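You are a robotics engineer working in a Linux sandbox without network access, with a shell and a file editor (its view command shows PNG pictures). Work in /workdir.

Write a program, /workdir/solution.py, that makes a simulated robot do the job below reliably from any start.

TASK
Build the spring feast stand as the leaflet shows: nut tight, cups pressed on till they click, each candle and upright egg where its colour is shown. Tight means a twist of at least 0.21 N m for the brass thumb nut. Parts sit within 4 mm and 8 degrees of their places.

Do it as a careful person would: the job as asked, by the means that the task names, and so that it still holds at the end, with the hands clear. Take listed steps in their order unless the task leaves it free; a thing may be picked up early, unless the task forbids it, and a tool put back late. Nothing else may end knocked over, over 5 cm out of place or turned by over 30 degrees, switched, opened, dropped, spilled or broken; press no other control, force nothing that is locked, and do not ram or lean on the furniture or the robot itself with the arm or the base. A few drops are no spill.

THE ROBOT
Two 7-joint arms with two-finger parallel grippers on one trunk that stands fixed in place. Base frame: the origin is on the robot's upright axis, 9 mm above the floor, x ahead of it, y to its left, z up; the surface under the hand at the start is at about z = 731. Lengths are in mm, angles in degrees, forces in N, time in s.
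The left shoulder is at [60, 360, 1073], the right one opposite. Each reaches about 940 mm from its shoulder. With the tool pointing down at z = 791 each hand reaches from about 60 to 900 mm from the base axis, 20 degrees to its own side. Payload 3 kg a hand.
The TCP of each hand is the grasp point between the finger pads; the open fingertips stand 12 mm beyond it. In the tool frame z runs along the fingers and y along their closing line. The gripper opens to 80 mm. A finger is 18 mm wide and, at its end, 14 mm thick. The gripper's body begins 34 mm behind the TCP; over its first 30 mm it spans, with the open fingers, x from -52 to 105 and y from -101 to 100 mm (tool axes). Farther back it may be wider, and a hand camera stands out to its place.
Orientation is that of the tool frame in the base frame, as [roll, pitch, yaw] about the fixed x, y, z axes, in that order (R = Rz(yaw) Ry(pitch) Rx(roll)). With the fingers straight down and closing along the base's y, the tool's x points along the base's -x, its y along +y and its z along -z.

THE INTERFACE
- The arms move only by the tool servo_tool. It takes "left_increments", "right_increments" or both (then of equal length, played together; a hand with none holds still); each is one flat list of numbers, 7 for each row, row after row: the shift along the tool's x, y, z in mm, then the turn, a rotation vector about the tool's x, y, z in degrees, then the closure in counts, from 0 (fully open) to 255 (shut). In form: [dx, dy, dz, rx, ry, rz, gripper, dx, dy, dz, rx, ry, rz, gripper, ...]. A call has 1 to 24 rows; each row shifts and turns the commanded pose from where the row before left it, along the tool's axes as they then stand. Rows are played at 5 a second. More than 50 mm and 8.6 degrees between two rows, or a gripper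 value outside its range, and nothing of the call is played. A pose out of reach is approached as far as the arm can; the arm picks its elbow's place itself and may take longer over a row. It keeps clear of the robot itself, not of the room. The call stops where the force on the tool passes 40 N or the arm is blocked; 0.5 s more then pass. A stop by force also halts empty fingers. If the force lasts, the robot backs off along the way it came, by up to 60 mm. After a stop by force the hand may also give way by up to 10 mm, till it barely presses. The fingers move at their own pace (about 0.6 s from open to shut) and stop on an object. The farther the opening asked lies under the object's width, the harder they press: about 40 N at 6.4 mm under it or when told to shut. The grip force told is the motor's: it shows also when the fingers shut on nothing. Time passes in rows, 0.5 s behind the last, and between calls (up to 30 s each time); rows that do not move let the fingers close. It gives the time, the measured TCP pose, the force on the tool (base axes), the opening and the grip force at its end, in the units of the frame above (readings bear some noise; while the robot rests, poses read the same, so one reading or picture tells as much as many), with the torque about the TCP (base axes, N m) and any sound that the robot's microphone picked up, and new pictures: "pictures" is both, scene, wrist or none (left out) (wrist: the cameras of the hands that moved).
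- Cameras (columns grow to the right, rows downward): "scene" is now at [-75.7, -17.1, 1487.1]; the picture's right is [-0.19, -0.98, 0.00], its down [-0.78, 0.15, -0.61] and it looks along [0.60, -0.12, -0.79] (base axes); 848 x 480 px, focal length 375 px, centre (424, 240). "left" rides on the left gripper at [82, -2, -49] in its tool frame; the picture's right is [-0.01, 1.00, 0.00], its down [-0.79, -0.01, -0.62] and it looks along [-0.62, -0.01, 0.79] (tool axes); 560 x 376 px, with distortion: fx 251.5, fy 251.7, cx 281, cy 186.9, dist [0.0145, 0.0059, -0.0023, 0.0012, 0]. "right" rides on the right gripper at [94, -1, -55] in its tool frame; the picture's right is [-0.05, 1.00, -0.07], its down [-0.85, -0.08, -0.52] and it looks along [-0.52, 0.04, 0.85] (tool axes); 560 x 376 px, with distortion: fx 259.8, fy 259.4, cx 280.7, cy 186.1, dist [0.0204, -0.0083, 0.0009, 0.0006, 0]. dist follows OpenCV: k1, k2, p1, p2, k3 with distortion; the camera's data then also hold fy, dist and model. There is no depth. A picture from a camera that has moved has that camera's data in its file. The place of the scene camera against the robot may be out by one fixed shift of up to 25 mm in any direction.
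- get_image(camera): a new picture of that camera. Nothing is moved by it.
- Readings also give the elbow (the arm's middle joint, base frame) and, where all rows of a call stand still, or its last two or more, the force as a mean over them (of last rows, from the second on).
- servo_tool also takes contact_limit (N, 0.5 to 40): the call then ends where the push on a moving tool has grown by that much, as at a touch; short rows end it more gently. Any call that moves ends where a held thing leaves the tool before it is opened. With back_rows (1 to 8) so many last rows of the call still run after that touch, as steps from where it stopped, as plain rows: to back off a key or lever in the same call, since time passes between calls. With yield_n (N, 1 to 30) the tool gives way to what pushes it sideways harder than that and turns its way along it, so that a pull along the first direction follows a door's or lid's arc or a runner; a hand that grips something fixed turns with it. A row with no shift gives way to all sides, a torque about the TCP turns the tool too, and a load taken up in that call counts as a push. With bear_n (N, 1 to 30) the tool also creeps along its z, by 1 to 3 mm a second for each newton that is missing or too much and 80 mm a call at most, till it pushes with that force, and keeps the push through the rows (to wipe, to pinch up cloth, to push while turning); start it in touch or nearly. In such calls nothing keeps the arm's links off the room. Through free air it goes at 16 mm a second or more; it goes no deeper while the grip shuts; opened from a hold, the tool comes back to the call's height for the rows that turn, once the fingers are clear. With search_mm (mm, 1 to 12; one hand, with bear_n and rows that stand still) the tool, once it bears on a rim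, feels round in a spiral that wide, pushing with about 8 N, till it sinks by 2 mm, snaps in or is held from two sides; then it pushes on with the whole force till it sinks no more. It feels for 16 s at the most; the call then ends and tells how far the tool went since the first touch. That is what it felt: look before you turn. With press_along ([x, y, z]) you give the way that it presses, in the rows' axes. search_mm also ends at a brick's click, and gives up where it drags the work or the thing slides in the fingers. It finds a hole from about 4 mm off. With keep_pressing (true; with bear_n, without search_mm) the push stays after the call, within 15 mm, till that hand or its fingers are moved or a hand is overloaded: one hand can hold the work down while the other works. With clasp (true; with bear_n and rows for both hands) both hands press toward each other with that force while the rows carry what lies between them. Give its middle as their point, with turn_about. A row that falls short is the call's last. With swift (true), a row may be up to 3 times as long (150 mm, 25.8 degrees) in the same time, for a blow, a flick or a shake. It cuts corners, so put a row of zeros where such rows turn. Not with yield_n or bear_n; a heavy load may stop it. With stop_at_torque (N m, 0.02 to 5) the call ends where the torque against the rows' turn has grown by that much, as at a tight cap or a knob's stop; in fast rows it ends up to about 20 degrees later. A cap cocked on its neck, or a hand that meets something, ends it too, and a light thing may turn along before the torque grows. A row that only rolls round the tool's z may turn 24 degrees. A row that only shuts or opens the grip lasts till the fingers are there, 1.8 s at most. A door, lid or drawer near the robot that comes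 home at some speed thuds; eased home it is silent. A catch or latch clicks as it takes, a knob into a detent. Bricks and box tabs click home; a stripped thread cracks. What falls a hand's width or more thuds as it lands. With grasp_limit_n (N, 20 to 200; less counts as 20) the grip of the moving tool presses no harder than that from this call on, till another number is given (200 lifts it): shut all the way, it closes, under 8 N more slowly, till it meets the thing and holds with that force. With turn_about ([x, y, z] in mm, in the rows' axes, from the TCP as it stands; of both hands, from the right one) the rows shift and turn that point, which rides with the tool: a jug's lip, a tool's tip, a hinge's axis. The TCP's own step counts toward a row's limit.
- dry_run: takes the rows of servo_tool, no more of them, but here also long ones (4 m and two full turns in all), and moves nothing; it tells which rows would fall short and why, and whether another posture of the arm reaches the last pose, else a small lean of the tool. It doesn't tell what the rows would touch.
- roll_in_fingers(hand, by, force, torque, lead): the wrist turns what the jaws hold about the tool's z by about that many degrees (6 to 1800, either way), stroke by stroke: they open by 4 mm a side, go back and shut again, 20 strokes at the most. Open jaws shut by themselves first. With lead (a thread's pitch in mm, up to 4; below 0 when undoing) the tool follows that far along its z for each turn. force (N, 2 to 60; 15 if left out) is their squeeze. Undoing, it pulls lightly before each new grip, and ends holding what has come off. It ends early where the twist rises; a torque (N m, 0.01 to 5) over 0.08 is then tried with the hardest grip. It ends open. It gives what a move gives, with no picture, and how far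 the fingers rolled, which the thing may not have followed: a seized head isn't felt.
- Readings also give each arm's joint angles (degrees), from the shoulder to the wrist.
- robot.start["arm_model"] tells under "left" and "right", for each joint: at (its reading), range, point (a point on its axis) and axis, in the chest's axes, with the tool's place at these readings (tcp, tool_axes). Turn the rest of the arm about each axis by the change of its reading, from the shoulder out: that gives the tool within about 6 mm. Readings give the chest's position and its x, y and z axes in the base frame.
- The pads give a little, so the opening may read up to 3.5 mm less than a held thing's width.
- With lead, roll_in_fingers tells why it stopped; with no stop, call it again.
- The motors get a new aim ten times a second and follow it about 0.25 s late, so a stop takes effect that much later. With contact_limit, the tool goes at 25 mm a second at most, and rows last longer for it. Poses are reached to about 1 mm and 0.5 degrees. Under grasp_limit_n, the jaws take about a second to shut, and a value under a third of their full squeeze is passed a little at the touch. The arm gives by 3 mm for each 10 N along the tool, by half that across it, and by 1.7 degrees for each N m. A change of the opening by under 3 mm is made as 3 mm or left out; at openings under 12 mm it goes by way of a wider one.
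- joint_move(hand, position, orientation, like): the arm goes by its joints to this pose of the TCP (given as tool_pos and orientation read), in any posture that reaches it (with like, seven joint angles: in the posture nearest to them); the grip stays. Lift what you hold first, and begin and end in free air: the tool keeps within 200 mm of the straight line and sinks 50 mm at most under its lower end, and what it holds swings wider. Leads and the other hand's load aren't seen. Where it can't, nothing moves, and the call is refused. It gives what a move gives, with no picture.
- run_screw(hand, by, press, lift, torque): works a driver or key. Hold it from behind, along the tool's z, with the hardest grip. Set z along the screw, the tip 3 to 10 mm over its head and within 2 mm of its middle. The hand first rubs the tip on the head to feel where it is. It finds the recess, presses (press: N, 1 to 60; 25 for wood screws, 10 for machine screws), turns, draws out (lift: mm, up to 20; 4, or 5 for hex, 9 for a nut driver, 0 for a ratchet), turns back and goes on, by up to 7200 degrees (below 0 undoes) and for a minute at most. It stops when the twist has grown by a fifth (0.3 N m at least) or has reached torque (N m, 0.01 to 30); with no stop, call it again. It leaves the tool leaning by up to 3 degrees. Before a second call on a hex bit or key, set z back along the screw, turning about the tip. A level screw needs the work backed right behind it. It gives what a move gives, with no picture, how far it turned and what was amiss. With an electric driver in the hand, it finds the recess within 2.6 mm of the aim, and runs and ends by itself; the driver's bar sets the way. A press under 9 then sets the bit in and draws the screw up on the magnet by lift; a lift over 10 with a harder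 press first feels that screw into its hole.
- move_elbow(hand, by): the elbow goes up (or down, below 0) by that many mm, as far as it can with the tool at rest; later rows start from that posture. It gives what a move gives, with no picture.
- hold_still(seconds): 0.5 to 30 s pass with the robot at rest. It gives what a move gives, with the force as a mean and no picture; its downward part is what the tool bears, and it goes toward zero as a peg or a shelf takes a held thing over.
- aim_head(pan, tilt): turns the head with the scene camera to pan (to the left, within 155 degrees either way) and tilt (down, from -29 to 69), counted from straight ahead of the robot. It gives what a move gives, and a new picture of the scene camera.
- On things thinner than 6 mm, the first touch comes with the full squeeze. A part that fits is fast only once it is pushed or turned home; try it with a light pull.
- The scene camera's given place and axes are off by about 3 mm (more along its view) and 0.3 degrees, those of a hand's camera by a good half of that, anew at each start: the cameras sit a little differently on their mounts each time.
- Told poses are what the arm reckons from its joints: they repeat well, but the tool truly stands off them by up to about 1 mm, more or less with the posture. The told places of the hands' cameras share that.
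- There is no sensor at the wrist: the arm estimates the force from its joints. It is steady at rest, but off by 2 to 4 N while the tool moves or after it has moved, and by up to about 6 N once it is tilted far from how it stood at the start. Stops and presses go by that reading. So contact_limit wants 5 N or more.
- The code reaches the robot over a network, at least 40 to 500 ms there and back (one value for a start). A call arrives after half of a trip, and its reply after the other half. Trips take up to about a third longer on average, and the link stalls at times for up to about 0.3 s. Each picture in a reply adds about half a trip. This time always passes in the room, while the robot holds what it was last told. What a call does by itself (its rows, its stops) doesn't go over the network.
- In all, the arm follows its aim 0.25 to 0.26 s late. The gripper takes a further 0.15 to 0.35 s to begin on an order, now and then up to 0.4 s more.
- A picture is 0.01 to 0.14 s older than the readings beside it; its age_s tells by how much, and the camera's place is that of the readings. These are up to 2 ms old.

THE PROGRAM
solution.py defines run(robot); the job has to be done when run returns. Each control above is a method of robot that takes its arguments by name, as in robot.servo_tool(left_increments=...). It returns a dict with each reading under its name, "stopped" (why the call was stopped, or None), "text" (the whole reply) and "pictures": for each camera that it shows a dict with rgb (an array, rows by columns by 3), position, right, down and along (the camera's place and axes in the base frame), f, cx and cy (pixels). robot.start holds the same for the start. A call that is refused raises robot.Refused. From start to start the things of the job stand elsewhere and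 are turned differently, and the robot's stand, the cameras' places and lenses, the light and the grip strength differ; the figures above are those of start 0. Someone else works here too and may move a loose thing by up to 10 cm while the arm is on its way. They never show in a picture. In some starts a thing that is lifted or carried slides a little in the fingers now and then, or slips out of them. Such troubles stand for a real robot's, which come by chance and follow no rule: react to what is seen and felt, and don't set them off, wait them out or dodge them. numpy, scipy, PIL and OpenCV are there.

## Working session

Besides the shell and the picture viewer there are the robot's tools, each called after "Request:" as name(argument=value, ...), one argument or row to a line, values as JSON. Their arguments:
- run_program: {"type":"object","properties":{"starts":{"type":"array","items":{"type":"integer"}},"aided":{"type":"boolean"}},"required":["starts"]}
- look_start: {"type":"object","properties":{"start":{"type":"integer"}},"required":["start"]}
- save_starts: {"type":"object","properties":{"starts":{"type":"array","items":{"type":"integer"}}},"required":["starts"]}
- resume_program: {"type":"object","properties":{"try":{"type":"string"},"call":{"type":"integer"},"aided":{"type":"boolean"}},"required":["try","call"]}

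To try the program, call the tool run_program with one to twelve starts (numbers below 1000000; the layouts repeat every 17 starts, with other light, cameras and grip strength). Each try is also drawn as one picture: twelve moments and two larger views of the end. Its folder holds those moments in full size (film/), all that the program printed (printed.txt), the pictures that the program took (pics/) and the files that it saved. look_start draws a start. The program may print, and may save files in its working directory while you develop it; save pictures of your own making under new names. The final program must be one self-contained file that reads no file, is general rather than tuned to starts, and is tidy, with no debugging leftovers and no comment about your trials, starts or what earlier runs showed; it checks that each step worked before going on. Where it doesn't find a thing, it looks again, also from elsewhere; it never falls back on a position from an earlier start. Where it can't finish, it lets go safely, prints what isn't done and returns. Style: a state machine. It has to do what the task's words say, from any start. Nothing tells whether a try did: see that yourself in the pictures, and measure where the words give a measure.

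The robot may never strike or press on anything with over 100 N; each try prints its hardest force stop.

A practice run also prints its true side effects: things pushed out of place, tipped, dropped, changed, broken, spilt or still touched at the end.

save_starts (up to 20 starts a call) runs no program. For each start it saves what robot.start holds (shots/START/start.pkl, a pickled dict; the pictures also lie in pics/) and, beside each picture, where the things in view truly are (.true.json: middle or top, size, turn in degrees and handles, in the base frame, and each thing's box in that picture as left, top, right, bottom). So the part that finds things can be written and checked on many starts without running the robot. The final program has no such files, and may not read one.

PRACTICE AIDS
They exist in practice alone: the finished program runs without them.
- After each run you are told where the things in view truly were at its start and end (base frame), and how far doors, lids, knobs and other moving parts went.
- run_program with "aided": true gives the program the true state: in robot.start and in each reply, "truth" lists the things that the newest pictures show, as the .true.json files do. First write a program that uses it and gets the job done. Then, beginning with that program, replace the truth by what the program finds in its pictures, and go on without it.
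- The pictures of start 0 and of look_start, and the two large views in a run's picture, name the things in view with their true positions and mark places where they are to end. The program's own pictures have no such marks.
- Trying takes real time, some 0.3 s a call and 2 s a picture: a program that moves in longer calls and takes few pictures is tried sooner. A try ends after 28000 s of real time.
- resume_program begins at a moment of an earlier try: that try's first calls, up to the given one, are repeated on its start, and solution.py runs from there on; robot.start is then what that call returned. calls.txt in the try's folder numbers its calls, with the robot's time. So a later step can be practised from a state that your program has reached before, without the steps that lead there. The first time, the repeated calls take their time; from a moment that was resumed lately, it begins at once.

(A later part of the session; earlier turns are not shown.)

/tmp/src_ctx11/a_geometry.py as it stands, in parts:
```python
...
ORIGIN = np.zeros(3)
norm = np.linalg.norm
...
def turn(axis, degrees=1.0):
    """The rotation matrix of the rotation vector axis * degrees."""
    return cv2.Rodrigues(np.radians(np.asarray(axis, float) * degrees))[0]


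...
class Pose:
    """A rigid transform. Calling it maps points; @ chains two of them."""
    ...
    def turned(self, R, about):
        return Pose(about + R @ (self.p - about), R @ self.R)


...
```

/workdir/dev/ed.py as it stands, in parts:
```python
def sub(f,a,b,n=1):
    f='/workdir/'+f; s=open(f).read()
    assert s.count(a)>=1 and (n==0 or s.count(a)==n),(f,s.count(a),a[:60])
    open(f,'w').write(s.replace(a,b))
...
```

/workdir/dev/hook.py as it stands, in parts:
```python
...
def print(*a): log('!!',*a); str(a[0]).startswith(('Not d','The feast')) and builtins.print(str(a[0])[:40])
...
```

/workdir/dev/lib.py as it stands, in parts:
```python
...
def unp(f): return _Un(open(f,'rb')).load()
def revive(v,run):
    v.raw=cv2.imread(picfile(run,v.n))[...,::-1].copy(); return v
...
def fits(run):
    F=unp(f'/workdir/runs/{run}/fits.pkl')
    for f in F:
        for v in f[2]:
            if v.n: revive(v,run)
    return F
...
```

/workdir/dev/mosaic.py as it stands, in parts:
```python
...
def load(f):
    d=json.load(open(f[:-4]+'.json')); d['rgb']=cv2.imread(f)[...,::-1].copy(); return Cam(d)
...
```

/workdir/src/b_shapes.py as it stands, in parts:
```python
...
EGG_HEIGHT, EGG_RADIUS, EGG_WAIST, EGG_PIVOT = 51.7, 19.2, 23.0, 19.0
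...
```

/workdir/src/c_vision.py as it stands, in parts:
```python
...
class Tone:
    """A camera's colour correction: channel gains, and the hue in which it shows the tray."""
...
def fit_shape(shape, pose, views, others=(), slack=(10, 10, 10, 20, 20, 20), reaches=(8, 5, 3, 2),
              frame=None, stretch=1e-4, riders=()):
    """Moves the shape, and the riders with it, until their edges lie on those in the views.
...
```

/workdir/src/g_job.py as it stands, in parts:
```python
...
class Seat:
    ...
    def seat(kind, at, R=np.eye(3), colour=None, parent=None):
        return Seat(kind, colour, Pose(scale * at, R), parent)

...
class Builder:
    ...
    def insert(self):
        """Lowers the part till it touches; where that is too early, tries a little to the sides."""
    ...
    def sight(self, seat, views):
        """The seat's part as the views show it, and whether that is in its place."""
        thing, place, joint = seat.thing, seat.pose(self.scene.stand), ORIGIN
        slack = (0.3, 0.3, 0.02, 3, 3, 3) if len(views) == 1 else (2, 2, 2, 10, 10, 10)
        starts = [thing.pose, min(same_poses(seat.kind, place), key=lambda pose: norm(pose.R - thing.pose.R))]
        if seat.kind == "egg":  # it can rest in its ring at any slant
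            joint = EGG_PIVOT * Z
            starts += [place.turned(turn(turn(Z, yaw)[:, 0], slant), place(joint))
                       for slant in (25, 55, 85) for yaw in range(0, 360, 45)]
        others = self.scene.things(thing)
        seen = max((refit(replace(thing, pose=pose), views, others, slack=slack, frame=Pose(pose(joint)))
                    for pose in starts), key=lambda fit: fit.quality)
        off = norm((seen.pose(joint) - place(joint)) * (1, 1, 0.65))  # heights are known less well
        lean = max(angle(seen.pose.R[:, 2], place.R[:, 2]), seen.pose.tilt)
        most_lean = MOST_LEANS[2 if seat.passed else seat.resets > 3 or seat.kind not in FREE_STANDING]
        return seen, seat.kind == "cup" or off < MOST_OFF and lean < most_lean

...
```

View /workdir/v/a.png

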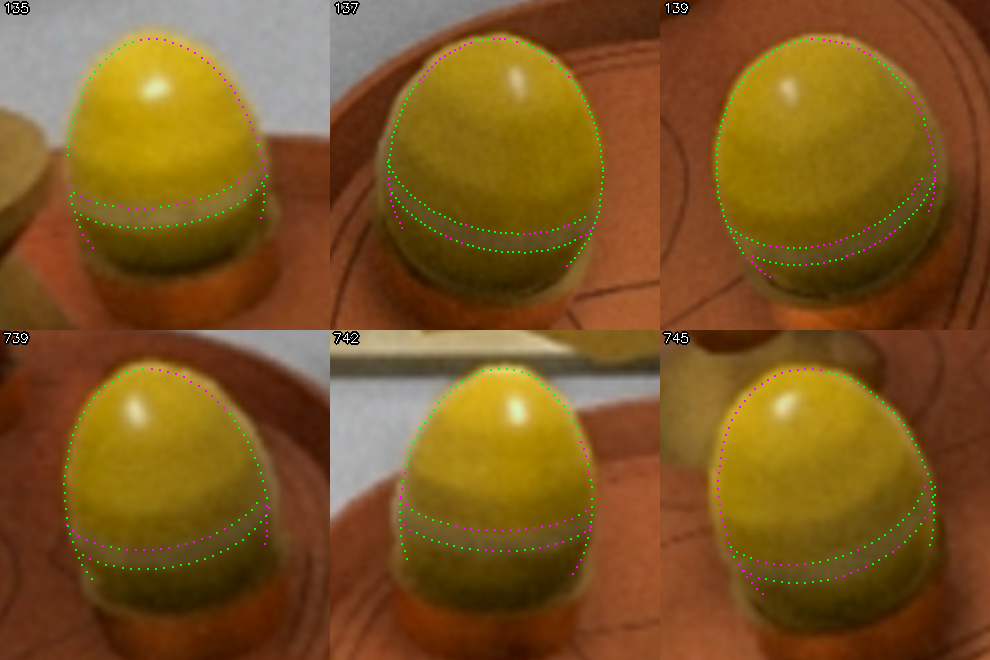

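```bash
cd /workdir && cat > /tmp/y4.py <<'EOF'
import sys; sys.path.insert(0,'/workdir/dev')
from lib import *
def sight(f,stretch):
    shape,pose,views,others,_,k,_=f; place=k['place']; joint=EGG_PIVOT*Z
    starts=[k['released'],place]+[place.turned(turn(turn(Z,y)[:,0],25),place(joint)) for y in range(0,360,90)]
    return max((fit_shape(shape,p,views,others,slack=(2,2,2,10,10,10),frame=Pose(p(joint)),stretch=stretch) for p in starts),key=lambda x:x.support)
out=[]
for d in sorted(sum((glob.glob(f'runs/{a}_*') for a in sys.argv[2:]),[])):
    run=d[5:]
    try: F=unp(d+'/fits.pkl')
    except Exception as e: continue
    for i,f in enumerate(F):
        k=f[5]
        if k.get('kind')=='egg' and len(f[2])==3 and 'place' in k and f[1].tilt<20:
            for v in f[2]: revive(v,run); v.tone=Tone(v.tone.gain,v.tone.copper_hue)
            T=[x for x in k.get('truth') or [] if k['colour']+' wooden' in x['name']]
            r=[sight(f,s) for s in (1e-4,0.03)]; J=EGG_PIVOT*Z
            out.append((run,i,k['colour'],T[0]['tilt'] if T else np.nan,*[x for a in r for x in (a.pose.tilt,a.support,a.scale,norm((a.pose(J)-k['place'](J))*(1,1,.65)))]))
pickle.dump(out,open(sys.argv[1],'wb'))
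EOF
(OMP_NUM_THREADS=1 timeout 560 python3 /tmp/y4.py /tmp/y4a.pkl 036 038 & OMP_NUM_THREADS=1 timeout 560 python3 /tmp/y4.py /tmp/y4b.pkl 040 041; wait); python3 - <<'EOF'
import pickle,numpy as np
np.set_printoptions(precision=2,suppress=True)
for f in 'ab':
    o=pickle.load(open(f'/tmp/y4{f}.pkl','rb')); A=np.array([x[3:] for x in o],float); print(f,len(A),np.isfinite(A[:,0]).sum())
    for c in('red','green','blue','yellow'):
        a=A[[x[2]==c for x in o]]
        for j in(1,5):
            e=a[:,j]-a[:,0]; e=e[np.isfinite(e)]
            print(' ',c,j,'tilt',np.percentile(a[:,j],(50,90,100)),'err',np.percentile(e,(0,10,50,90,100)) if len(e) else '','sup',np.percentile(a[:,j+1],(0,50)),'scale',np.percentile(a[:,j+2],(0,50,100)),'off',np.percentile(a[:,j+3],(50,100)))
EOF
```

```text
a 118 118
  red 1 tilt [1.8  4.51 7.09] err [-0.86 -0.46  1.1   3.17  4.26] sup [0.75 0.85] scale [1. 1. 1.] off [0.71 1.57]
  red 5 tilt [2.01 4.22 6.79] err [-0.7  -0.45  1.07  2.6   3.5 ] sup [0.76 0.86] scale [1.   1.01 1.02] off [0.64 1.61]
  green 1 tilt [1.61 2.97 4.58] err [-1.69 -0.54  1.01  2.46  3.58] sup [0.74 0.86] scale [1. 1. 1.] off [0.51 1.78]
  green 5 tilt [1.73 3.01 4.87] err [-1.05 -0.32  0.98  2.32  3.87] sup [0.74 0.86] scale [1.   1.01 1.02] off [0.58 1.67]
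  blue 1 tilt [1.77 3.15 6.48] err [-1.65 -0.31  0.85  1.91  2.84] sup [0.73 0.86] scale [1. 1. 1.] off [0.53 1.83]
  blue 5 tilt [1.68 2.79 6.53] err [-1.62 -0.45  0.8   1.79  2.61] sup [0.75 0.87] scale [1.   1.01 1.02] off [0.58 1.76]
  yellow 1 tilt [2.66 4.57 7.29] err [-1.9   0.03  2.59  4.29  5.7 ] sup [0.57 0.71] scale [1. 1. 1.] off [1.01 2.2 ]
  yellow 5 tilt [1.99 3.08 7.31] err [-2.07  0.12  1.38  2.89  4.31] sup [0.65 0.78] scale [1.01 1.02 1.04] off [0.78 2.3 ]
b 156 0
  red 1 tilt [1.74 2.93 4.89] err  sup [0.76 0.84] scale [1. 1. 1.] off [0.75 2.31]
  red 5 tilt [1.85 3.24 5.4 ] err  sup [0.76 0.85] scale [0.98 1.01 1.03] off [0.82 2.54]
  green 1 tilt [1.59 3.02 4.68] err  sup [0.84 0.88] scale [1. 1. 1.] off [0.52 1.42]
  green 5 tilt [1.34 3.01 4.42] err  sup [0.83 0.88] scale [1.   1.01 1.01] off [0.53 1.3 ]
  blue 1 tilt [1.64 2.74 4.31] err  sup [0.78 0.87] scale [1. 1. 1.] off [0.55 2.7 ]
  blue 5 tilt [1.53 2.71 4.04] err  sup [0.81 0.88] scale [1.   1.01 1.02] off [0.57 2.68]
  yellow 1 tilt [2.89 5.35 6.91] err  sup [0.59 0.71] scale [1. 1. 1.] off [1.11 2.67]
  yellow 5 tilt [2.2  3.66 5.56] err  sup [0.66 0.78] scale [1.   1.02 1.04] off [0.89 2.27]
```

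```bash
cd /workdir && python3 - <<'EOF'
import sys; sys.path.insert(0,'/workdir/dev')
from ed import sub
G='src/g_job.py'
sub(G,'''        thing, place, joint = seat.thing, seat.pose(self.scene.stand), ORIGIN
        slack = (0.3, 0.3, 0.02, 3, 3, 3) if len(views) == 1 else (2, 2, 2, 10, 10, 10)
''','''        thing, place, joint = seat.thing, seat.pose(self.scene.stand), ORIGIN
        freedom = {"slack": (0.3, 0.3, 0.02, 3, 3, 3) if len(views) == 1 else (2, 2, 2, 10, 10, 10)}
''')
sub(G,'''        if seat.kind == "egg":  # it can rest in its ring at any slant
            joint = EGG_PIVOT * Z
''','''        if seat.kind == "egg":  # it can rest in its ring at any slant, and a misjudged size would pass for one
            joint, freedom["stretch"] = EGG_PIVOT * Z, 0.03
''')
sub(G,"views, others, slack=slack, frame=Pose(pose(joint)))","views, others, frame=Pose(pose(joint)), **freedom)")
EOF
grep -n "def sight" -A18 src/g_job.py; grep "twist top\|roll_" runs/041_start103/log.txt | cut -c1-260 | tail -12;  grep "twist top\|roll_" runs/041_start102/log.txt | cut -c1-260 | tail -6
```

```text
662:    def sight(self, seat, views):
663-        """The seat's part as the views show it, and whether that is in its place."""
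664-        thing, place, joint = seat.thing, seat.pose(self.scene.stand), ORIGIN
665-        freedom = {"slack": (0.3, 0.3, 0.02, 3, 3, 3) if len(views) == 1 else (2, 2, 2, 10, 10, 10)}
666-        starts = [thing.pose, min(same_poses(seat.kind, place), key=lambda pose: norm(pose.R - thing.pose.R))]
667-        if seat.kind == "egg":  # it can rest in its ring at any slant, and a misjudged size would pass for one
668-            joint, freedom["stretch"] = EGG_PIVOT * Z, 0.03
669-            starts += [place.turned(turn(turn(Z, yaw)[:, 0], slant), place(joint))
670-                       for slant in (25, 55, 85) for yaw in range(0, 360, 45)]
671-        others = self.scene.things(thing)
672-        seen = max((refit(replace(thing, pose=pose), views, others, frame=Pose(pose(joint)), **freedom)
673-                    for pose in starts), key=lambda fit: fit.quality)
674-        off = norm((seen.pose(joint) - place(joint)) * (1, 1, 0.65))  # heights are known less well
675-        lean = max(angle(seen.pose.R[:, 2], place.R[:, 2]), seen.pose.tilt)
676-        most_lean = MOST_LEANS[2 if seat.passed else seat.resets > 3 or seat.kind not in FREE_STANDING]
677-        return seen, seat.kind == "cup" or off < MOST_OFF and lean < most_lean
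678-
679-    def verify(self):
680-        """Looks whether the part sits in its place. If it doesn't, it is taken up again."""
  twist top 865.20 over seat 4.72 
  twist top 863.40 over seat 2.92 
  twist top 861.30 over seat 0.82 
  twist top 860.80 over seat 0.32 
  twist top 859.90 over seat -0.58 
  twist top 860.10 over seat -0.38 
  twist top 860.20 over seat -0.28 
   #501 l roll_ 0 by=6 force=30 torque=0.23 lead=1.25 (476.5 19.9 862.6) F(-0 -1 -1) M 0.12 w 40.5 j3 25 j7 11 {'fingers rolled': '6.0', 'strokes': '1'}
   #502 l roll_ 0 by=6 force=30 torque=0.23 lead=1.25 (476.4 20.0 862.5) F(-2 -0 1) M 0.0 w 40.1 j3 26 j7 5 {'fingers rolled': '6.0', 'strokes': '1'}
  twist top 859.90 over seat -0.58 
   #521 l roll_ 0 by=6 force=30 torque=0.23 lead=1.25 (475.9 20.1 861.5) F(-1 -0 -1) M 0.08 w 39.6 j3 15 j7 74 {'fingers rolled': '6.0', 'strokes': '1'}
   #522 l roll_ 0 by=6 force=30 torque=0.23 lead=1.25 (476.2 20.6 861.5) F(-1 1 0) M 0.06 w 39.6 j3 16 j7 69 {'fingers rolled': '6.0', 'strokes': '1'}
  twist top 862.10 over seat -0.94 
  twist top 862.00 over seat -1.04 
   #524 l roll_ 0 by=6 force=30 torque=0.23 lead=1.25 (445.8 -137.0 864.0) F(0 -0 -0) M 0.14 w 41.8 j3 18 j7 16 {'fingers rolled': '6.0', 'strokes': '1'}
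   #525 l roll_ 0 by=6 force=30 torque=0.23 lead=1.25 (445.4 -136.7 864.1) F(1 -2 -2) M 0.12 w 42.4 j3 19 j7 10 {'fingers rolled': '6.0', 'strokes': '1'}
  twist top 862.00 over seat -1.04 
   #544 l roll_ 0 by=6 force=30 torque=0.23 lead=1.25 (446.2 -135.9 864.2) F(-0 -0 -1) M 0.12 w 41.2 j3 7 j7 76 {'stopped': 'the twist at the wrist rose to the torque asked fo', 'fingers rolled': '0.0', 'strokes': '2'}
```

```bash
cd /workdir && ls -t dev/*.py | head -20 | tr '\n' ' '; ls runs/033*; cat runs/033*/printed.txt | head -30 | cut -c1-200; cat runs/033*/log.txt 2>/dev/null | head -30 | cut -c1-200; sed -n '500,503p;520,523p' runs/041_start103/calls.txt | cut -c1-250; grep -n "#49[0-9] \|#50[0-9] \|#51[0-2] " runs/041_start103/log.txt | cut -c1-130
```

```text
dev/hue.py dev/lib.py dev/hook.py dev/fin.py dev/ends.py dev/t18.py dev/t17.py dev/t13.py dev/t16.py dev/t15.py dev/t14.py dev/eggs.py dev/track.py dev/t12.py dev/strokes.py dev/t11.py dev/nutyaw.py dev/x1.py dev/t10.py dev/watch.py calls.txt
film
film.png
pics
printed.txt
solution.py
start []
by25 T0.22 F30: twist at the wrist r1.0 s2 []
by25 T0.26 F30: twist at the wrist r1.0 s2 []
by25 T0.32 F30:  r25.0 s1 []
by-60 T1.0 F30:  r-60.0 s1 []
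by90 T0.1 F30: twist at the wrist r0.0 s2 []
by30 T0.21 F30: twist at the wrist r2.0 s2 []
by25 T0.26 F30: twist at the wrist r1.0 s2 []
by25 T0.32 F30:  r25.0 s1 []
by25 T0.45 F30:  r25.0 s2 []
500 1040.3 s servo_tool
501 1045.0 s roll_in_fingers
502 1050.3 s roll_in_fingers
503 1051.2 s servo_tool
520 1083.3 s servo_tool
521 1088.0 s roll_in_fingers
522 1093.3 s roll_in_fingers
523 1094.5 s servo_tool
671:   #490 l servo 3 (475.8 20.4 874.6) F(-0 -0 -2) M -0.11 w 34.9 j3 59 j7 -164 
672:   #491 l servo 1 (475.7 20.3 874.4) F(-0 -0 -2) M -0.08 w 13.9 j3 59 j7 -164 
673:   #492 l servo 15 contac=6.5 (475.9 20.4 872.2) F(-0 -2 -1) M -0.01 w 13.9 j3 59 j7 -164 {'stopped': 'stopped in row 9 (left 
674:   #493 l servo 8 bear_n=6.5 (476.0 20.4 872.2) F(-2 1 6) M -0.04 w 13.9 j3 59 j7 -164 
675:   #494 l servo 1 (475.9 20.4 872.2) F(-2 -1 1) M -0.01 w 13.9 j3 59 j7 -164 
676:   #495 l servo 1 (475.8 20.2 874.0) F(-1 -2 -1) M 0.02 w 13.9 j3 59 j7 -164 
677:   #496 l servo 1 (475.8 20.3 874.0) F(-1 -2 -2) M 0.03 w 34.9 j3 59 j7 -164 
679:   #497 l servo 1 (475.8 20.3 874.0) F(-1 -2 -1) M 0.03 w 34.9 j3 59 j7 -164 
680:   #498 l servo 14 (476.5 20.3 874.2) F(0 0 -0) M -0.02 w 34.9 j3 25 j7 16 
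681:   #499 l servo 2 (476.5 20.1 861.1) F(0 0 0) M 0.15 w 34.9 j3 24 j7 17 
682:   #500 l servo 1 grasp_=200 (476.6 20.0 862.6) F(0 -1 1) M 0.17 w 25.3 j3 24 j7 17 
683:   #501 l roll_ 0 by=6 force=30 torque=0.23 lead=1.25 (476.5 19.9 862.6) F(-0 -1 -1) M 0.12 w 40.5 j3 25 j7 11 {'fingers rolle
684:   #502 l roll_ 0 by=6 force=30 torque=0.23 lead=1.25 (476.4 20.0 862.5) F(-2 -0 1) M 0.0 w 40.1 j3 26 j7 5 {'fingers rolled':
685:   #503 l servo 1 (476.4 20.0 862.5) F(-2 -0 1) M 0.0 w 40.1 j3 26 j7 5 
686:   #504 l servo 14 (476.2 20.2 862.3) F(-2 -2 -0) M -0.06 w 40.1 j3 11 j7 88 
687:   #505 l servo 1 (476.2 20.3 862.2) F(-2 -2 -0) M -0.05 w 40.1 j3 11 j7 88 
688:   #506 l servo 1 grasp_=200 (476.1 20.5 862.1) F(-3 -2 -0) M -0.06 w 24.8 j3 11 j7 88 
689:   #507 l servo 24 bear_n=12.0 (476.3 20.3 860.1) F(-5 3 14) M 0.2 w 25.3 j3 44 j7 -95 
690:   #508 l servo 2 (476.3 20.4 860.1) F(-1 -2 0) M 0.22 w 25.3 j3 44 j7 -95 
691:   #509 l servo 1 (476.3 20.5 861.0) F(-1 -1 -1) M 0.12 w 35.4 j3 44 j7 -96 
692:   #510 l servo 3 (475.9 20.2 875.0) F(-0 -1 -1) M -0.1 w 35.4 j3 46 j7 -97 
693:   #511 l servo 1 (475.9 20.2 875.0) F(-0 -1 -1) M -0.11 w 14.3 j3 46 j7 -97 
694:   #512 l servo 15 contac=6.5 (476.2 20.3 872.0) F(-1 -1 1) M 0.02 w 14.3 j3 46 j7 -97 {'stopped': 'stopped in row 8 (left han
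```

```bash
cd /workdir && cat > solution.py <<'EOF'
def run(robot):
    h='left'
    try: robot.aim_head(pan=150,tilt=0)
    except robot.Refused: pass
    def truth():
        T=robot.get_image(camera=h).get('truth') or []
        return [(x['name'].split()[-1],x['yaw']) for x in T if 'thumb' in x['name'] or 'stand' in x['name']]
    print('start',truth())
    r=robot.servo_tool(left_increments=[0,0,0,0,0,0,255]*3,grasp_limit_n=200); print('grip',r['left_gripper_force'])
    for T in (0.21,0.23,0.26,0.30):
        r=robot.roll_in_fingers(hand=h,by=25,force=30,torque=T,lead=1.25)
        print(T,r['stopped'],r.get('fingers rolled'),r.get('strokes'),truth())
EOF
```

```text
(no output)
```

Request:
resume_program(
  try="041_start103",
  call=522,
  aided=true,
)

```text
start 103: the program ran to its end; ended at 1145 s after 11 calls; force stops 0; side effects: the hand isn't clear of kh arm1; picture: runs/042_start103/film.png
truly, at the start (base frame, mm): copper feast stand middle [475.0, 21.0, 796.0], turned -100.0 degrees; walnut hub block middle [396.0, 315.0, 752.0], turned 70.0 degrees; copper top dish middle [381.0, 419.0, 756.0], turned -121.0 degrees; ribboned wheat pot middle [632.0, 126.0, 761.0], turned -176.0 degrees; brass candle arm middle [718.0, 237.0, 748.0], turned 172.0 degrees; red feast candle middle [545.0, -380.0, 783.0], turned 81.0 degrees; red wooden egg middle [490.0, -485.0, 759.0], turned 120.0 degrees; brass candle arm middle [798.0, 311.0, 748.0], turned 160.0 degrees; blue feast candle middle [538.0, -241.0, 783.0], turned -26.0 degrees; blue wooden egg middle [466.0, -283.0, 769.0], turned -35.0 degrees; brass candle arm middle [498.0, 504.0, 749.0], turned 93.0 degrees; green feast candle middle [541.0, -280.0, 783.0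], turned 118.0 degrees; green wooden egg middle [504.0, -190.0, 767.0], turned -53.0 degrees; brass candle arm middle [315.0, 349.0, 748.0], turned 99.0 degrees; yellow feast candle middle [536.0, -441.0, 783.0], turned 33.0 degrees; yellow wooden egg middle [459.0, -346.0, 769.0], turned 87.0 degrees
truly, at the end (base frame, mm): copper feast stand middle [476.0, 21.0, 796.0], turned -100.0 degrees; walnut hub block middle [477.0, 21.0, 824.0], turned 80.0 degrees; copper top dish middle [477.0, 20.0, 846.0], turned 150.0 degrees; ribboned wheat pot middle [632.0, 126.0, 761.0], turned -176.0 degrees; brass candle arm middle [467.0, -34.0, 832.0], turned -100.0 degrees; red feast candle middle [546.0, -381.0, 783.0], turned 81.0 degrees; red wooden egg middle [543.0, 67.0, 766.0], turned 33.0 degrees; brass candle arm middle [486.0, 75.0, 832.0], turned 80.0 degrees; blue feast candle middle [538.0, -241.0, 783.0], turned -26.0 degrees; blue wooden egg middle [430.0, 87.0, 766.0], turned -76.0 degrees; brass candle arm middle [422.0, 30.0, 832.0], turned 170.0 degrees; green feast candle middle [541.0, -281.0, 783.0], turned 118.0 degrees; green wooden egg middle [410.0, -25.0, 766.0], turned -10.0 degrees; brass candle arm middle [531.0, 12.0, 832.0], turned -10.0 degrees; yellow feast candle middle [536.0, -442.0, 783.0], turned 33.0 degrees; yellow wooden egg middle [522.0, -46.0, 765.0], turned 87.0 degrees
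start [('stand', -100.0)]
grip 44.1
0.21 the twist at the wrist rose to the torque asked for 11.0 2 [('stand', -100.0)]
0.23 the twist at the wrist rose to the torque asked for 1.0 2 [('stand', -100.0)]
0.26 None 25.0 1 [('stand', -100.0), ('nut', -153.0)]
0.3 the twist at the wrist rose to the torque asked for 2.0 2 [('stand', -100.0), ('nut', -153.0)]
```

```bash
cd /workdir && ./mk final && wc -l solution.py && awk 'length>120' solution.py | wc -l; grep -n "open(\|pickle\|truth\|import " solution.py; grep -n -i "\btrial\|start [0-9]\|earlier run\|debug\|TODO" solution.py; md5sum solution.py
```

```text
2479 solution.py
0
7:import itertools
8:import math
9:from contextlib import suppress
10:from dataclasses import dataclass, replace
11:from enum import Enum, auto
12:from functools import cached_property, lru_cache
14:import cv2
15:import numpy as np
16:from scipy.optimize import least_squares, minimize
17:from scipy.spatial import ConvexHull, cKDTree
18:from scipy.spatial.transform import Rotation
ee528e554ec70d9ac5431a519253becc  solution.py
```

Request:
run_program(
  starts=[119,120,121,122,123,124,125,126,127,128],
)

```text
start 119: the program ran to its end; ended at 1604 s after 750 calls; force stops 0; side effects: none; picture: runs/043_start119/film.png
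truly, at the start (base frame, mm): copper feast stand middle [446.0, -135.0, 795.0], turned -78.0 degrees; walnut hub block middle [372.0, 144.0, 749.0], turned -91.0 degrees; copper top dish middle [398.0, 239.0, 753.0], turned -64.0 degrees; ribboned wheat pot middle [400.0, 58.0, 783.0], turned -112.0 degrees; brass candle arm middle [719.0, 219.0, 744.0], turned 77.0 degrees; red feast candle middle [502.0, -433.0, 781.0], turned -96.0 degrees; red wooden egg middle [232.0, -415.0, 756.0], turned 89.0 degrees; brass candle arm middle [592.0, 84.0, 752.0], turned -151.0 degrees; blue feast candle middle [521.0, -397.0, 781.0], turned -153.0 degrees; blue wooden egg middle [416.0, -495.0, 767.0], turned 162.0 degrees; brass candle arm middle [595.0, 203.0, 756.0], turned 83.0 degrees; green feast candle middle [497.0, -524.0, 781.0], turned 23.0 degrees; green wooden egg middle [426.0, -429.0, 767.0], turned 81.0 degrees; brass candle arm middle [597.0, 2.0, 749.0], turned -13.0 degrees; yellow feast candle middle [516.0, -558.0, 781.0], turned 126.0 degrees; yellow wooden egg middle [506.0, -341.0, 765.0], turned -114.0 degrees
truly, at the end (base frame, mm): copper feast stand middle [446.0, -135.0, 795.0], turned -78.0 degrees; walnut hub block middle [446.0, -135.0, 824.0], turned 12.0 degrees; copper top dish middle [446.0, -135.0, 848.0], turned -76.0 degrees; ribboned wheat pot middle [445.0, -135.0, 891.0], turned -107.0 degrees; brass candle arm middle [503.0, -123.0, 832.0], turned 12.0 degrees; red feast candle middle [466.0, -230.0, 896.0], turned -82.0 degrees; red wooden egg middle [492.0, -64.0, 763.0], turned 109.0 degrees; brass candle arm middle [389.0, -147.0, 832.0], turned -168.0 degrees; blue feast candle middle [541.0, -115.0, 896.0], turned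 -161.0 degrees; blue wooden egg middle [375.0, -89.0, 763.0], turned 145.0 degrees; brass candle arm middle [434.0, -78.0, 833.0], turned 102.0 degrees; green feast candle middle [426.0, -41.0, 897.0], turned 80.0 degrees; green wooden egg middle [400.0, -206.0, 763.0], turned -147.0 degrees; brass candle arm middle [458.0, -192.0, 832.0], turned -78.0 degrees; yellow feast candle middle [351.0, -155.0, 896.0], turned 153.0 degrees; yellow wooden egg middle [517.0, -181.0, 763.0], turned 168.0 degrees
align (dish): the dish slipped out of the fingers
locate (nut): the part is not where it was
The feast stand is built.

start 120: the program ran to its end; ended at 1766 s after 901 calls; force stops 0; side effects: none; picture: runs/043_start120/film.png
truly, at the start (base frame, mm): copper feast stand middle [475.0, 21.0, 796.0], turned -100.0 degrees; walnut hub block middle [396.0, 315.0, 752.0], turned 70.0 degrees; copper top dish middle [381.0, 419.0, 756.0], turned -121.0 degrees; ribboned wheat pot middle [632.0, 126.0, 761.0], turned -176.0 degrees; brass candle arm middle [718.0, 237.0, 748.0], turned 172.0 degrees; red feast candle middle [545.0, -380.0, 783.0], turned 81.0 degrees; red wooden egg middle [490.0, -485.0, 759.0], turned 120.0 degrees; brass candle arm middle [798.0, 311.0, 748.0], turned 160.0 degrees; blue feast candle middle [538.0, -241.0, 783.0], turned -26.0 degrees; blue wooden egg middle [466.0, -283.0, 769.0], turned -35.0 degrees; brass candle arm middle [498.0, 504.0, 749.0], turned 93.0 degrees; green feast candle middle [541.0, -280.0, 783.0], turned 118.0 degrees; green wooden egg middle [504.0, -190.0, 767.0], turned -53.0 degrees; brass candle arm middle [315.0, 349.0, 748.0], turned 99.0 degrees; yellow feast candle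 middle [536.0, -441.0, 783.0], turned 33.0 degrees; yellow wooden egg middle [459.0, -346.0, 769.0], turned 87.0 degrees
truly, at the end (base frame, mm): copper feast stand middle [476.0, 23.0, 796.0], turned -104.0 degrees; walnut hub block middle [476.0, 23.0, 824.0], turned 75.0 degrees; copper top dish middle [476.0, 22.0, 846.0], turned 157.0 degrees; ribboned wheat pot middle [475.0, 23.0, 888.0], turned 145.0 degrees; brass candle arm middle [422.0, 37.0, 831.0], turned 165.0 degrees; red feast candle middle [453.0, -66.0, 892.0], turned 113.0 degrees; red wooden egg middle [545.0, 64.0, 765.0], turned -165.0 degrees; brass candle arm middle [461.0, -31.0, 831.0], turned -105.0 degrees; blue feast candle middle [564.0, 0.0, 893.0], turned -66.0 degrees; blue wooden egg middle [434.0, 92.0, 766.0], turned -87.0 degrees; green feast candle middle [500.0, 112.0, 892.0], turned 141.0 degrees; green wooden egg middle [406.0, -19.0, 766.0], turned 57.0 degrees; brass candle arm middle [490.0, 77.0, 831.0], turned 75.0 degrees; yellow feast candle middle [386.0, 46.0, 892.0], turned 74.0 degrees; yellow wooden egg middle [517.0, -47.0, 766.0], turned 141.0 degrees; brass candle cup middle [499.0, 111.0, 856.0], turned -152.0 degrees
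locate (nut): the part can't be made out
locate (nut): the part can't be made out
locate (nut): the part can't be made out
pick (cup): the hand met something on its way to the part
The feast stand is built.

start 121: the program ran to its end; ended at 1305 s after 733 calls; force stops 0; side effects: none; picture: runs/043_start121/film.png
truly, at the start (base frame, mm): copper feast stand middle [519.0, -10.0, 795.0], turned -90.0 degrees; walnut hub block middle [417.0, 282.0, 749.0], turned -161.0 degrees; copper top dish middle [446.0, 374.0, 753.0], turned 61.0 degrees; ribboned wheat pot middle [799.0, 404.0, 758.0], turned -86.0 degrees; brass candle arm middle [644.0, 215.0, 753.0], turned 22.0 degrees; red feast candle middle [568.0, -370.0, 781.0], turned -32.0 degrees; red wooden egg middle [637.0, -487.0, 756.0], turned -126.0 degrees; brass candle arm middle [488.0, 222.0, 753.0], turned -39.0 degrees; blue feast candle middle [581.0, -300.0, 781.0], turned -168.0 degrees; blue wooden egg middle [510.0, -277.0, 767.0], turned 132.0 degrees; brass candle arm middle [614.0, 477.0, 744.0], turned 1.0 degrees; green feast candle middle [600.0, -415.0, 781.0], turned 44.0 degrees; green wooden egg middle [497.0, -342.0, 767.0], turned 172.0 degrees; brass candle arm middle [531.0, 185.0, 753.0], turned 171.0 degrees; yellow feast candle middle [615.0, -230.0, 781.0], turned -90.0 degrees; yellow wooden egg middle [472.0, -219.0, 765.0], turned -143.0 degrees
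truly, at the end (base frame, mm): copper feast stand middle [520.0, -9.0, 795.0], turned -90.0 degrees; walnut hub block middle [520.0, -9.0, 824.0], turned -90.0 degrees; copper top dish middle [521.0, -9.0, 847.0], turned 52.0 degrees; ribboned wheat pot middle [520.0, -10.0, 891.0], turned 45.0 degrees; brass candle arm middle [578.0, -9.0, 832.0], turned 0.0 degrees; red feast candle middle [521.0, -105.0, 895.0], turned -10.0 degrees; red wooden egg middle [580.0, 51.0, 763.0], turned -110.0 degrees; brass candle arm middle [520.0, 49.0, 832.0], turned 90.0 degrees; blue feast candle middle [617.0, -8.0, 895.0], turned 117.0 degrees; blue wooden egg middle [461.0, 51.0, 763.0], turned 173.0 degrees; brass candle arm middle [521.0, -67.0, 832.0], turned -89.0 degrees; green feast candle middle [519.0, 86.0, 896.0], turned 75.0 degrees; green wooden egg middle [460.0, -68.0, 763.0], turned 158.0 degrees; brass candle arm middle [462.0, -10.0, 832.0], turned -180.0 degrees; yellow feast candle middle [424.0, -11.0, 895.0], turned -58.0 degrees; yellow wooden egg middle [580.0, -69.0, 763.0], turned -158.0 degrees
The feast stand is built.

start 122: the program ran to its end; ended at 1421 s after 746 calls; force stops 0; side effects: none; picture: runs/043_start122/film.png
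truly, at the start (base frame, mm): copper feast stand middle [470.0, -133.0, 798.0], turned -107.0 degrees; walnut hub block middle [429.0, 153.0, 753.0], turned -158.0 degrees; copper top dish middle [471.0, 271.0, 757.0], turned 96.0 degrees; ribboned wheat pot middle [427.0, 55.0, 786.0], turned 79.0 degrees; brass candle arm middle [733.0, 247.0, 748.0], turned 35.0 degrees; red feast candle middle [575.0, -409.0, 785.0], turned -95.0 degrees; red wooden egg middle [305.0, -443.0, 760.0], turned -35.0 degrees; brass candle arm middle [491.0, 129.0, 757.0], turned -68.0 degrees; blue feast candle middle [594.0, -369.0, 785.0], turned 149.0 degrees; blue wooden egg middle [304.0, -234.0, 760.0], turned 156.0 degrees; brass candle arm middle [610.0, 279.0, 757.0], turned -122.0 degrees; green feast candle middle [563.0, -564.0, 785.0], turned 108.0 degrees; green wooden egg middle [493.0, -419.0, 771.0], turned 71.0 degrees; brass candle arm middle [543.0, 27.0, 748.0], turned 15.0 degrees; yellow feast candle middle [562.0, -480.0, 785.0], turned 129.0 degrees; yellow wooden egg middle [482.0, -484.0, 771.0], turned 55.0 degrees
truly, at the end (base frame, mm): copper feast stand middle [472.0, -132.0, 798.0], turned -107.0 degrees; walnut hub block middle [473.0, -132.0, 827.0], turned 163.0 degrees; copper top dish middle [471.0, -132.0, 850.0], turned 65.0 degrees; ribboned wheat pot middle [473.0, -132.0, 893.0], turned 81.0 degrees; brass candle arm middle [455.0, -187.0, 835.0], turned -107.0 degrees; red feast candle middle [445.0, -223.0, 897.0], turned -73.0 degrees; red wooden egg middle [546.0, -94.0, 767.0], turned -41.0 degrees; blue feast candle middle [563.0, -160.0, 897.0], turned 138.0 degrees; blue wooden egg middle [433.0, -59.0, 767.0], turned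 83.0 degrees; brass candle arm middle [490.0, -78.0, 835.0], turned 73.0 degrees; green feast candle middle [501.0, -41.0, 897.0], turned 152.0 degrees; green wooden egg middle [398.0, -171.0, 767.0], turned 130.0 degrees; brass candle arm middle [418.0, -115.0, 835.0], turned 163.0 degrees; yellow feast candle middle [382.0, -104.0, 897.0], turned 104.0 degrees; yellow wooden egg middle [511.0, -206.0, 767.0], turned 31.0 degrees; brass candle cup middle [501.0, -43.0, 860.0], turned -52.0 degrees
pick (dish): the part is not where it was
locate (dish): the part is not where it was
locate (nut): the part is not where it was
The feast stand is built.

start 123: the program ran to its end; ended at 1718 s after 927 calls; force stops 0; side effects: none; picture: runs/043_start123/film.png
truly, at the start (base frame, mm): copper feast stand middle [577.0, -88.0, 799.0], turned -82.0 degrees; walnut hub block middle [476.0, 154.0, 753.0], turned -157.0 degrees; copper top dish middle [462.0, 257.0, 757.0], turned 126.0 degrees; ribboned wheat pot middle [443.0, 383.0, 777.0], turned 20.0 degrees; brass candle arm middle [567.0, 275.0, 757.0], turned 46.0 degrees; red feast candle middle [627.0, -389.0, 785.0], turned -14.0 degrees; red wooden egg middle [575.0, -562.0, 760.0], turned -104.0 degrees; brass candle arm middle [540.0, 97.0, 756.0], turned 84.0 degrees; blue feast candle middle [625.0, -512.0, 785.0], turned 159.0 degrees; blue wooden egg middle [476.0, -609.0, 760.0], turned 67.0 degrees; brass candle arm middle [607.0, 408.0, 748.0], turned 50.0 degrees; green feast candle middle [647.0, -305.0, 785.0], turned 141.0 degrees; green wooden egg middle [557.0, -438.0, 771.0], turned -112.0 degrees; brass candle arm middle [605.0, 228.0, 757.0], turned -15.0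 degrees; yellow feast candle middle [653.0, -456.0, 785.0], turned 2.0 degrees; yellow wooden egg middle [556.0, -372.0, 770.0], turned -29.0 degrees
truly, at the end (base frame, mm): copper feast stand middle [577.0, -88.0, 799.0], turned -82.0 degrees; walnut hub block middle [577.0, -88.0, 827.0], turned -82.0 degrees; copper top dish middle [577.0, -87.0, 850.0], turned 106.0 degrees; ribboned wheat pot middle [577.0, -87.0, 893.0], turned -10.0 degrees; brass candle arm middle [585.0, -145.0, 835.0], turned -83.0 degrees; red feast candle middle [589.0, -183.0, 898.0], turned -3.0 degrees; red wooden egg middle [628.0, -21.0, 767.0], turned 176.0 degrees; brass candle arm middle [521.0, -96.0, 835.0], turned -172.0 degrees; blue wooden egg middle [511.0, -37.0, 767.0], turned 98.0 degrees; brass candle arm middle [634.0, -80.0, 835.0], turned 8.0 degrees; green wooden egg middle [526.0, -154.0, 767.0], turned -116.0 degrees; brass candle arm middle [570.0, -31.0, 835.0], turned 98.0 degrees; yellow wooden egg middle [644.0, -138.0, 767.0], turned -17.0 degrees; brass candle cup middle [590.0, -181.0, 860.0], turned 9.0 degrees; brass candle cup middle [485.0, -100.0, 860.0], turned -114.0 degrees; brass candle cup middle [565.0, 5.0, 860.0], turned -173.0 degrees
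insert (arm): the part does not go into its seat
insert (arm): the part does not go into its seat
pick (arm): the arm slipped out of the fingers
The feast stand is built.

start 124: the program ran to its end; ended at 1745 s after 794 calls; force stops 0; side effects: none; picture: runs/043_start124/film.png
truly, at the start (base frame, mm): copper feast stand middle [535.0, 106.0, 808.0], turned -90.0 degrees; walnut hub block middle [504.0, 418.0, 761.0], turned -89.0 degrees; copper top dish middle [498.0, 536.0, 765.0], turned 174.0 degrees; ribboned wheat pot middle [849.0, 528.0, 770.0], turned -106.0 degrees; brass candle arm middle [625.0, 335.0, 765.0], turned -47.0 degrees; red feast candle middle [589.0, -145.0, 793.0], turned 7.0 degrees; red wooden egg middle [368.0, -359.0, 768.0], turned 14.0 degrees; brass candle arm middle [685.0, 337.0, 765.0], turned -44.0 degrees; yellow feast candle middle [596.0, -232.0, 793.0], turned -154.0 degrees; yellow wooden egg middle [514.0, -148.0, 779.0], turned -97.0 degrees; brass candle arm middle [422.0, 560.0, 756.0], turned 79.0 degrees; green feast candle middle [610.0, -283.0, 793.0], turned 16.0 degrees; green wooden egg middle [390.0, -273.0, 777.0], turned 120.0 degrees; brass candle arm middle [390.0, 428.0, 756.0], turned 100.0 degrees; blue feast candle middle [615.0, -54.0, 793.0], turned -14.0 degrees; blue wooden egg middle [515.0, -216.0, 779.0], turned -104.0 degrees
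truly, at the end (base frame, mm): copper feast stand middle [536.0, 107.0, 808.0], turned -91.0 degrees; walnut hub block middle [537.0, 107.0, 837.0], turned 178.0 degrees; copper top dish middle [537.0, 107.0, 861.0], turned 142.0 degrees; ribboned wheat pot middle [538.0, 108.0, 904.0], turned -169.0 degrees; brass candle arm middle [595.0, 106.0, 845.0], turned -2.0 degrees; red feast candle middle [534.0, 10.0, 909.0], turned 10.0 degrees; red wooden egg middle [598.0, 167.0, 775.0], turned -122.0 degrees; brass candle arm middle [535.0, 48.0, 845.0], turned -92.0 degrees; yellow feast candle middle [635.0, 104.0, 909.0], turned -108.0 degrees; yellow wooden egg middle [476.0, 169.0, 775.0], turned -55.0 degrees; brass candle arm middle [478.0, 109.0, 845.0], turned 178.0 degrees; green feast candle middle [539.0, 205.0, 909.0], turned 52.0 degrees; green wooden egg middle [475.0, 47.0, 775.0], turned 114.0 degrees; brass candle arm middle [538.0, 166.0, 845.0], turned 88.0 degrees; blue feast candle middle [439.0, 110.0, 909.0], turned 4.0 degrees; blue wooden egg middle [597.0, 46.0, 775.0], turned 20.0 degrees
pick (cup): the cup slipped out of the fingers
The feast stand is built.

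start 125: the program ran to its end; ended at 1374 s after 754 calls; force stops 0; side effects: none; picture: runs/043_start125/film.png
truly, at the start (base frame, mm): copper feast stand middle [490.0, -96.0, 808.0], turned -101.0 degrees; walnut hub block middle [382.0, 211.0, 765.0], turned 160.0 degrees; copper top dish middle [363.0, 309.0, 768.0], turned 108.0 degrees; ribboned wheat pot middle [290.0, 95.0, 788.0], turned 79.0 degrees; brass candle arm middle [492.0, 423.0, 760.0], turned 6.0 degrees; red feast candle middle [622.0, -346.0, 795.0], turned 127.0 degrees; red wooden egg middle [516.0, -348.0, 781.0], turned -80.0 degrees; brass candle arm middle [500.0, 180.0, 768.0], turned 44.0 degrees; blue feast candle middle [595.0, -274.0, 795.0], turned -143.0 degrees; blue wooden egg middle [612.0, -549.0, 771.0], turned 113.0 degrees; brass candle arm middle [657.0, 282.0, 760.0], turned -84.0 degrees; green feast candle middle [579.0, -468.0, 795.0], turned -173.0 degrees; green wooden egg middle [513.0, -411.0, 781.0], turned 28.0 degrees; brass candle arm middle [312.0, -93.0, 760.0], turned -36.0 degrees; yellow feast candle middle [592.0, -399.0, 795.0], turned 45.0 degrees; yellow wooden egg middle [448.0, -406.0, 779.0], turned -61.0 degrees
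truly, at the end (base frame, mm): copper feast stand middle [491.0, -95.0, 808.0], turned -101.0 degrees; walnut hub block middle [491.0, -95.0, 835.0], turned 168.0 degrees; copper top dish middle [490.0, -95.0, 857.0], turned 171.0 degrees; ribboned wheat pot middle [491.0, -95.0, 898.0], turned 75.0 degrees; brass candle arm middle [480.0, -149.0, 842.0], turned -102.0 degrees; red feast candle middle [473.0, -184.0, 902.0], turned 141.0 degrees; red wooden egg middle [557.0, -51.0, 778.0], turned -113.0 degrees; blue feast candle middle [579.0, -113.0, 903.0], turned -130.0 degrees; blue wooden egg middle [447.0, -29.0, 778.0], turned 126.0 degrees; brass candle arm middle [437.0, -84.0, 842.0], turned 168.0 degrees; green feast candle middle [510.0, -6.0, 902.0], turned -147.0 degrees; green wooden egg middle [425.0, -140.0, 778.0], turned 38.0 degrees; brass candle arm middle [502.0, -42.0, 842.0], turned 78.0 degrees; yellow feast candle middle [402.0, -77.0, 902.0], turned 64.0 degrees; yellow wooden egg middle [535.0, -162.0, 778.0], turned -23.0 degrees; brass candle cup middle [473.0, -183.0, 867.0], turned 107.0 degrees
The feast stand is built.

start 126: the program ran to its end; ended at 2043 s after 912 calls; force stops 0; side effects: none; picture: runs/043_start126/film.png
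truly, at the start (base frame, mm): copper feast stand middle [424.0, 58.0, 812.0], turned -90.0 degrees; walnut hub block middle [332.0, 337.0, 768.0], turned -35.0 degrees; copper top dish middle [338.0, 434.0, 771.0], turned 34.0 degrees; ribboned wheat pot middle [251.0, 102.0, 791.0], turned -144.0 degrees; brass candle arm middle [738.0, 419.0, 763.0], turned -99.0 degrees; red feast candle middle [532.0, -335.0, 799.0], turned 163.0 degrees; red wooden egg middle [623.0, -269.0, 774.0], turned -152.0 degrees; brass candle arm middle [588.0, 272.0, 763.0], turned 68.0 degrees; blue feast candle middle [537.0, -166.0, 799.0], turned 151.0 degrees; blue wooden egg middle [357.0, -346.0, 783.0], turned 128.0 degrees; brass candle arm middle [285.0, 253.0, 771.0], turned -159.0 degrees; green feast candle middle [534.0, -219.0, 799.0], turned -42.0 degrees; green wooden egg middle [462.0, -277.0, 785.0], turned -13.0 degrees; brass candle arm middle [355.0, 574.0, 763.0], turned -164.0 degrees; yellow feast candle middle [545.0, -292.0, 799.0], turned 132.0 degrees; yellow wooden egg middle [460.0, -212.0, 785.0], turned 137.0 degrees
truly, at the end (base frame, mm): copper feast stand middle [425.0, 56.0, 812.0], turned -91.0 degrees; walnut hub block middle [425.0, 56.0, 840.0], turned 1.0 degrees; copper top dish middle [425.0, 57.0, 863.0], turned -91.0 degrees; ribboned wheat pot middle [424.0, 56.0, 905.0], turned -105.0 degrees; brass candle arm middle [369.0, 56.0, 848.0], turned -179.0 degrees; red feast candle middle [426.0, -37.0, 909.0], turned -163.0 degrees; red wooden egg middle [484.0, 113.0, 781.0], turned 43.0 degrees; brass candle arm middle [425.0, 0.0, 848.0], turned -89.0 degrees; blue feast candle middle [518.0, 58.0, 909.0], turned 138.0 degrees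; blue wooden egg middle [368.0, 115.0, 781.0], turned 114.0 degrees; brass candle arm middle [481.0, 57.0, 848.0], turned 1.0 degrees; green feast candle middle [424.0, 150.0, 909.0], turned 137.0 degrees; green wooden egg middle [366.0, -1.0, 781.0], turned 35.0 degrees; brass candle arm middle [424.0, 113.0, 848.0], turned 91.0 degrees; yellow feast candle middle [331.0, 56.0, 909.0], turned -7.0 degrees; yellow wooden egg middle [482.0, -3.0, 781.0], turned 145.0 degrees
insert (hub): the part does not go into its seat
The yellow candle sits askew, and is set anew.
The yellow candle sits askew, and is set anew.
The yellow candle sits askew, and is set anew.
The yellow candle sits askew, and is set anew.
The feast stand is built.

start 127: the program ran to its end; ended at 1478 s after 684 calls; force stops 0; side effects: none; picture: runs/043_start127/film.png
truly, at the start (base frame, mm): copper feast stand middle [447.0, -52.0, 808.0], turned -82.0 degrees; walnut hub block middle [341.0, 252.0, 762.0], turned -99.0 degrees; copper top dish middle [381.0, 345.0, 766.0], turned 97.0 degrees; ribboned wheat pot middle [389.0, 172.0, 796.0], turned 34.0 degrees; brass candle arm middle [621.0, 271.0, 757.0], turned -109.0 degrees; red feast candle middle [515.0, -477.0, 794.0], turned -67.0 degrees; red wooden egg middle [436.0, -325.0, 780.0], turned 98.0 degrees; brass candle arm middle [511.0, 152.0, 766.0], turned -166.0 degrees; yellow feast candle middle [549.0, -380.0, 794.0], turned -159.0 degrees; yellow wooden egg middle [435.0, -392.0, 780.0], turned -32.0 degrees; brass candle arm middle [425.0, 461.0, 757.0], turned -142.0 degrees; green feast candle middle [530.0, -327.0, 794.0], turned -164.0 degrees; brass candle arm middle [531.0, 393.0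, 764.0], turned -95.0 degrees; blue feast candle middle [516.0, -246.0, 794.0], turned 2.0 degrees; blue wooden egg middle [255.0, 20.0, 769.0], turned 105.0 degrees; brass thumb nut middle [261.0, 121.0, 750.0], turned -54.0 degrees
truly, at the end (base frame, mm): copper feast stand middle [448.0, -53.0, 808.0], turned -82.0 degrees; walnut hub block middle [448.0, -53.0, 837.0], turned -172.0 degrees; copper top dish middle [448.0, -52.0, 861.0], turned 114.0 degrees; ribboned wheat pot middle [449.0, -54.0, 904.0], turned 31.0 degrees; brass candle arm middle [391.0, -62.0, 845.0], turned -172.0 degrees; red feast candle middle [462.0, -149.0, 909.0], turned -39.0 degrees; red wooden egg middle [499.0, 15.0, 776.0], turned 73.0 degrees; brass candle arm middle [457.0, -111.0, 845.0], turned -82.0 degrees; yellow feast candle middle [545.0, -39.0, 909.0], turned -132.0 degrees; yellow wooden egg middle [380.0, -2.0, 776.0], turned 3.0 degrees; brass candle arm middle [440.0, 4.0, 846.0], turned 98.0 degrees; green feast candle middle [435.0, 42.0, 910.0], turned -135.0 degrees; green wooden egg middle [397.0, -121.0, 776.0], turned -135.0 degrees; brass candle arm middle [506.0, -45.0, 845.0], turned 8.0 degrees; blue feast candle middle [353.0, -67.0, 909.0], turned 44.0 degrees; blue wooden egg middle [516.0, -104.0, 776.0], turned 144.0 degrees
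pick (dish): the dish slipped out of the fingers
The feast stand is built.

start 128: the program ran to its end; ended at 1748 s after 1052 calls; force stops 0; side effects: none; picture: runs/043_start128/film.png
truly, at the start (base frame, mm): copper feast stand middle [540.0, -142.0, 800.0], turned -82.0 degrees; walnut hub block middle [441.0, 178.0, 757.0], turned 76.0 degrees; copper top dish middle [489.0, 277.0, 760.0], turned -125.0 degrees; ribboned wheat pot middle [503.0, 63.0, 788.0], turned 0.0 degrees; brass candle arm middle [713.0, -23.0, 752.0], turned -66.0 degrees; red feast candle middle [595.0, -382.0, 787.0], turned 43.0 degrees; red wooden egg middle [398.0, -570.0, 763.0], turned -136.0 degrees; brass candle arm middle [674.0, 57.0, 745.0], turned -171.0 degrees; blue feast candle middle [602.0, -346.0, 787.0], turned 162.0 degrees; blue wooden egg middle [679.0, -366.0, 763.0], turned -85.0 degrees; brass candle arm middle [815.0, 235.0, 752.0], turned 135.0 degrees; green feast candle middle [557.0, -476.0, 787.0], turned 65.0 degrees; green wooden egg middle [504.0, -392.0, 773.0], turned -124.0 degrees; brass candle arm middle [365.0, 27.0, 752.0], turned -89.0 degrees; yellow feast candle middle [542.0, -540.0, 787.0], turned 32.0 degrees; yellow wooden egg middle [493.0, -454.0, 773.0], turned 121.0 degrees
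truly, at the end (base frame, mm): copper feast stand middle [531.0, -141.0, 800.0], turned -82.0 degrees; walnut hub block middle [530.0, -141.0, 827.0], turned 98.0 degrees; copper top dish middle [530.0, -140.0, 849.0], turned -137.0 degrees; ribboned wheat pot middle [531.0, -141.0, 890.0], turned 6.0 degrees; brass candle arm middle [538.0, -195.0, 834.0], turned -82.0 degrees; red feast candle middle [544.0, -230.0, 894.0], turned 50.0 degrees; red wooden egg middle [579.0, -77.0, 770.0], turned -100.0 degrees; brass candle arm middle [523.0, -87.0, 835.0], turned 98.0 degrees; blue feast candle middle [620.0, -128.0, 894.0], turned 117.0 degrees; blue wooden egg middle [467.0, -93.0, 770.0], turned 141.0 degrees; brass candle arm middle [476.0, -149.0, 834.0], turned -172.0 degrees; green feast candle middle [517.0, -52.0, 895.0], turned 96.0 degrees; green wooden egg middle [483.0, -204.0, 770.0], turned -148.0 degrees; brass candle arm middle [584.0, -133.0, 834.0], turned 8.0 degrees; yellow feast candle middle [441.0, -154.0, 894.0], turned 63.0 degrees; yellow wooden egg middle [594.0, -189.0, 770.0], turned -170.0 degrees
insert (arm): the part does not go into its seat
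insert (arm): the part does not go into its seat
pick (arm): the hand met something on its way to the part
hand_over (arm): the fingers missed the part
insert (arm): the part does not go into its seat
insert (arm): the part does not go into its seat
The feast stand is built.
```

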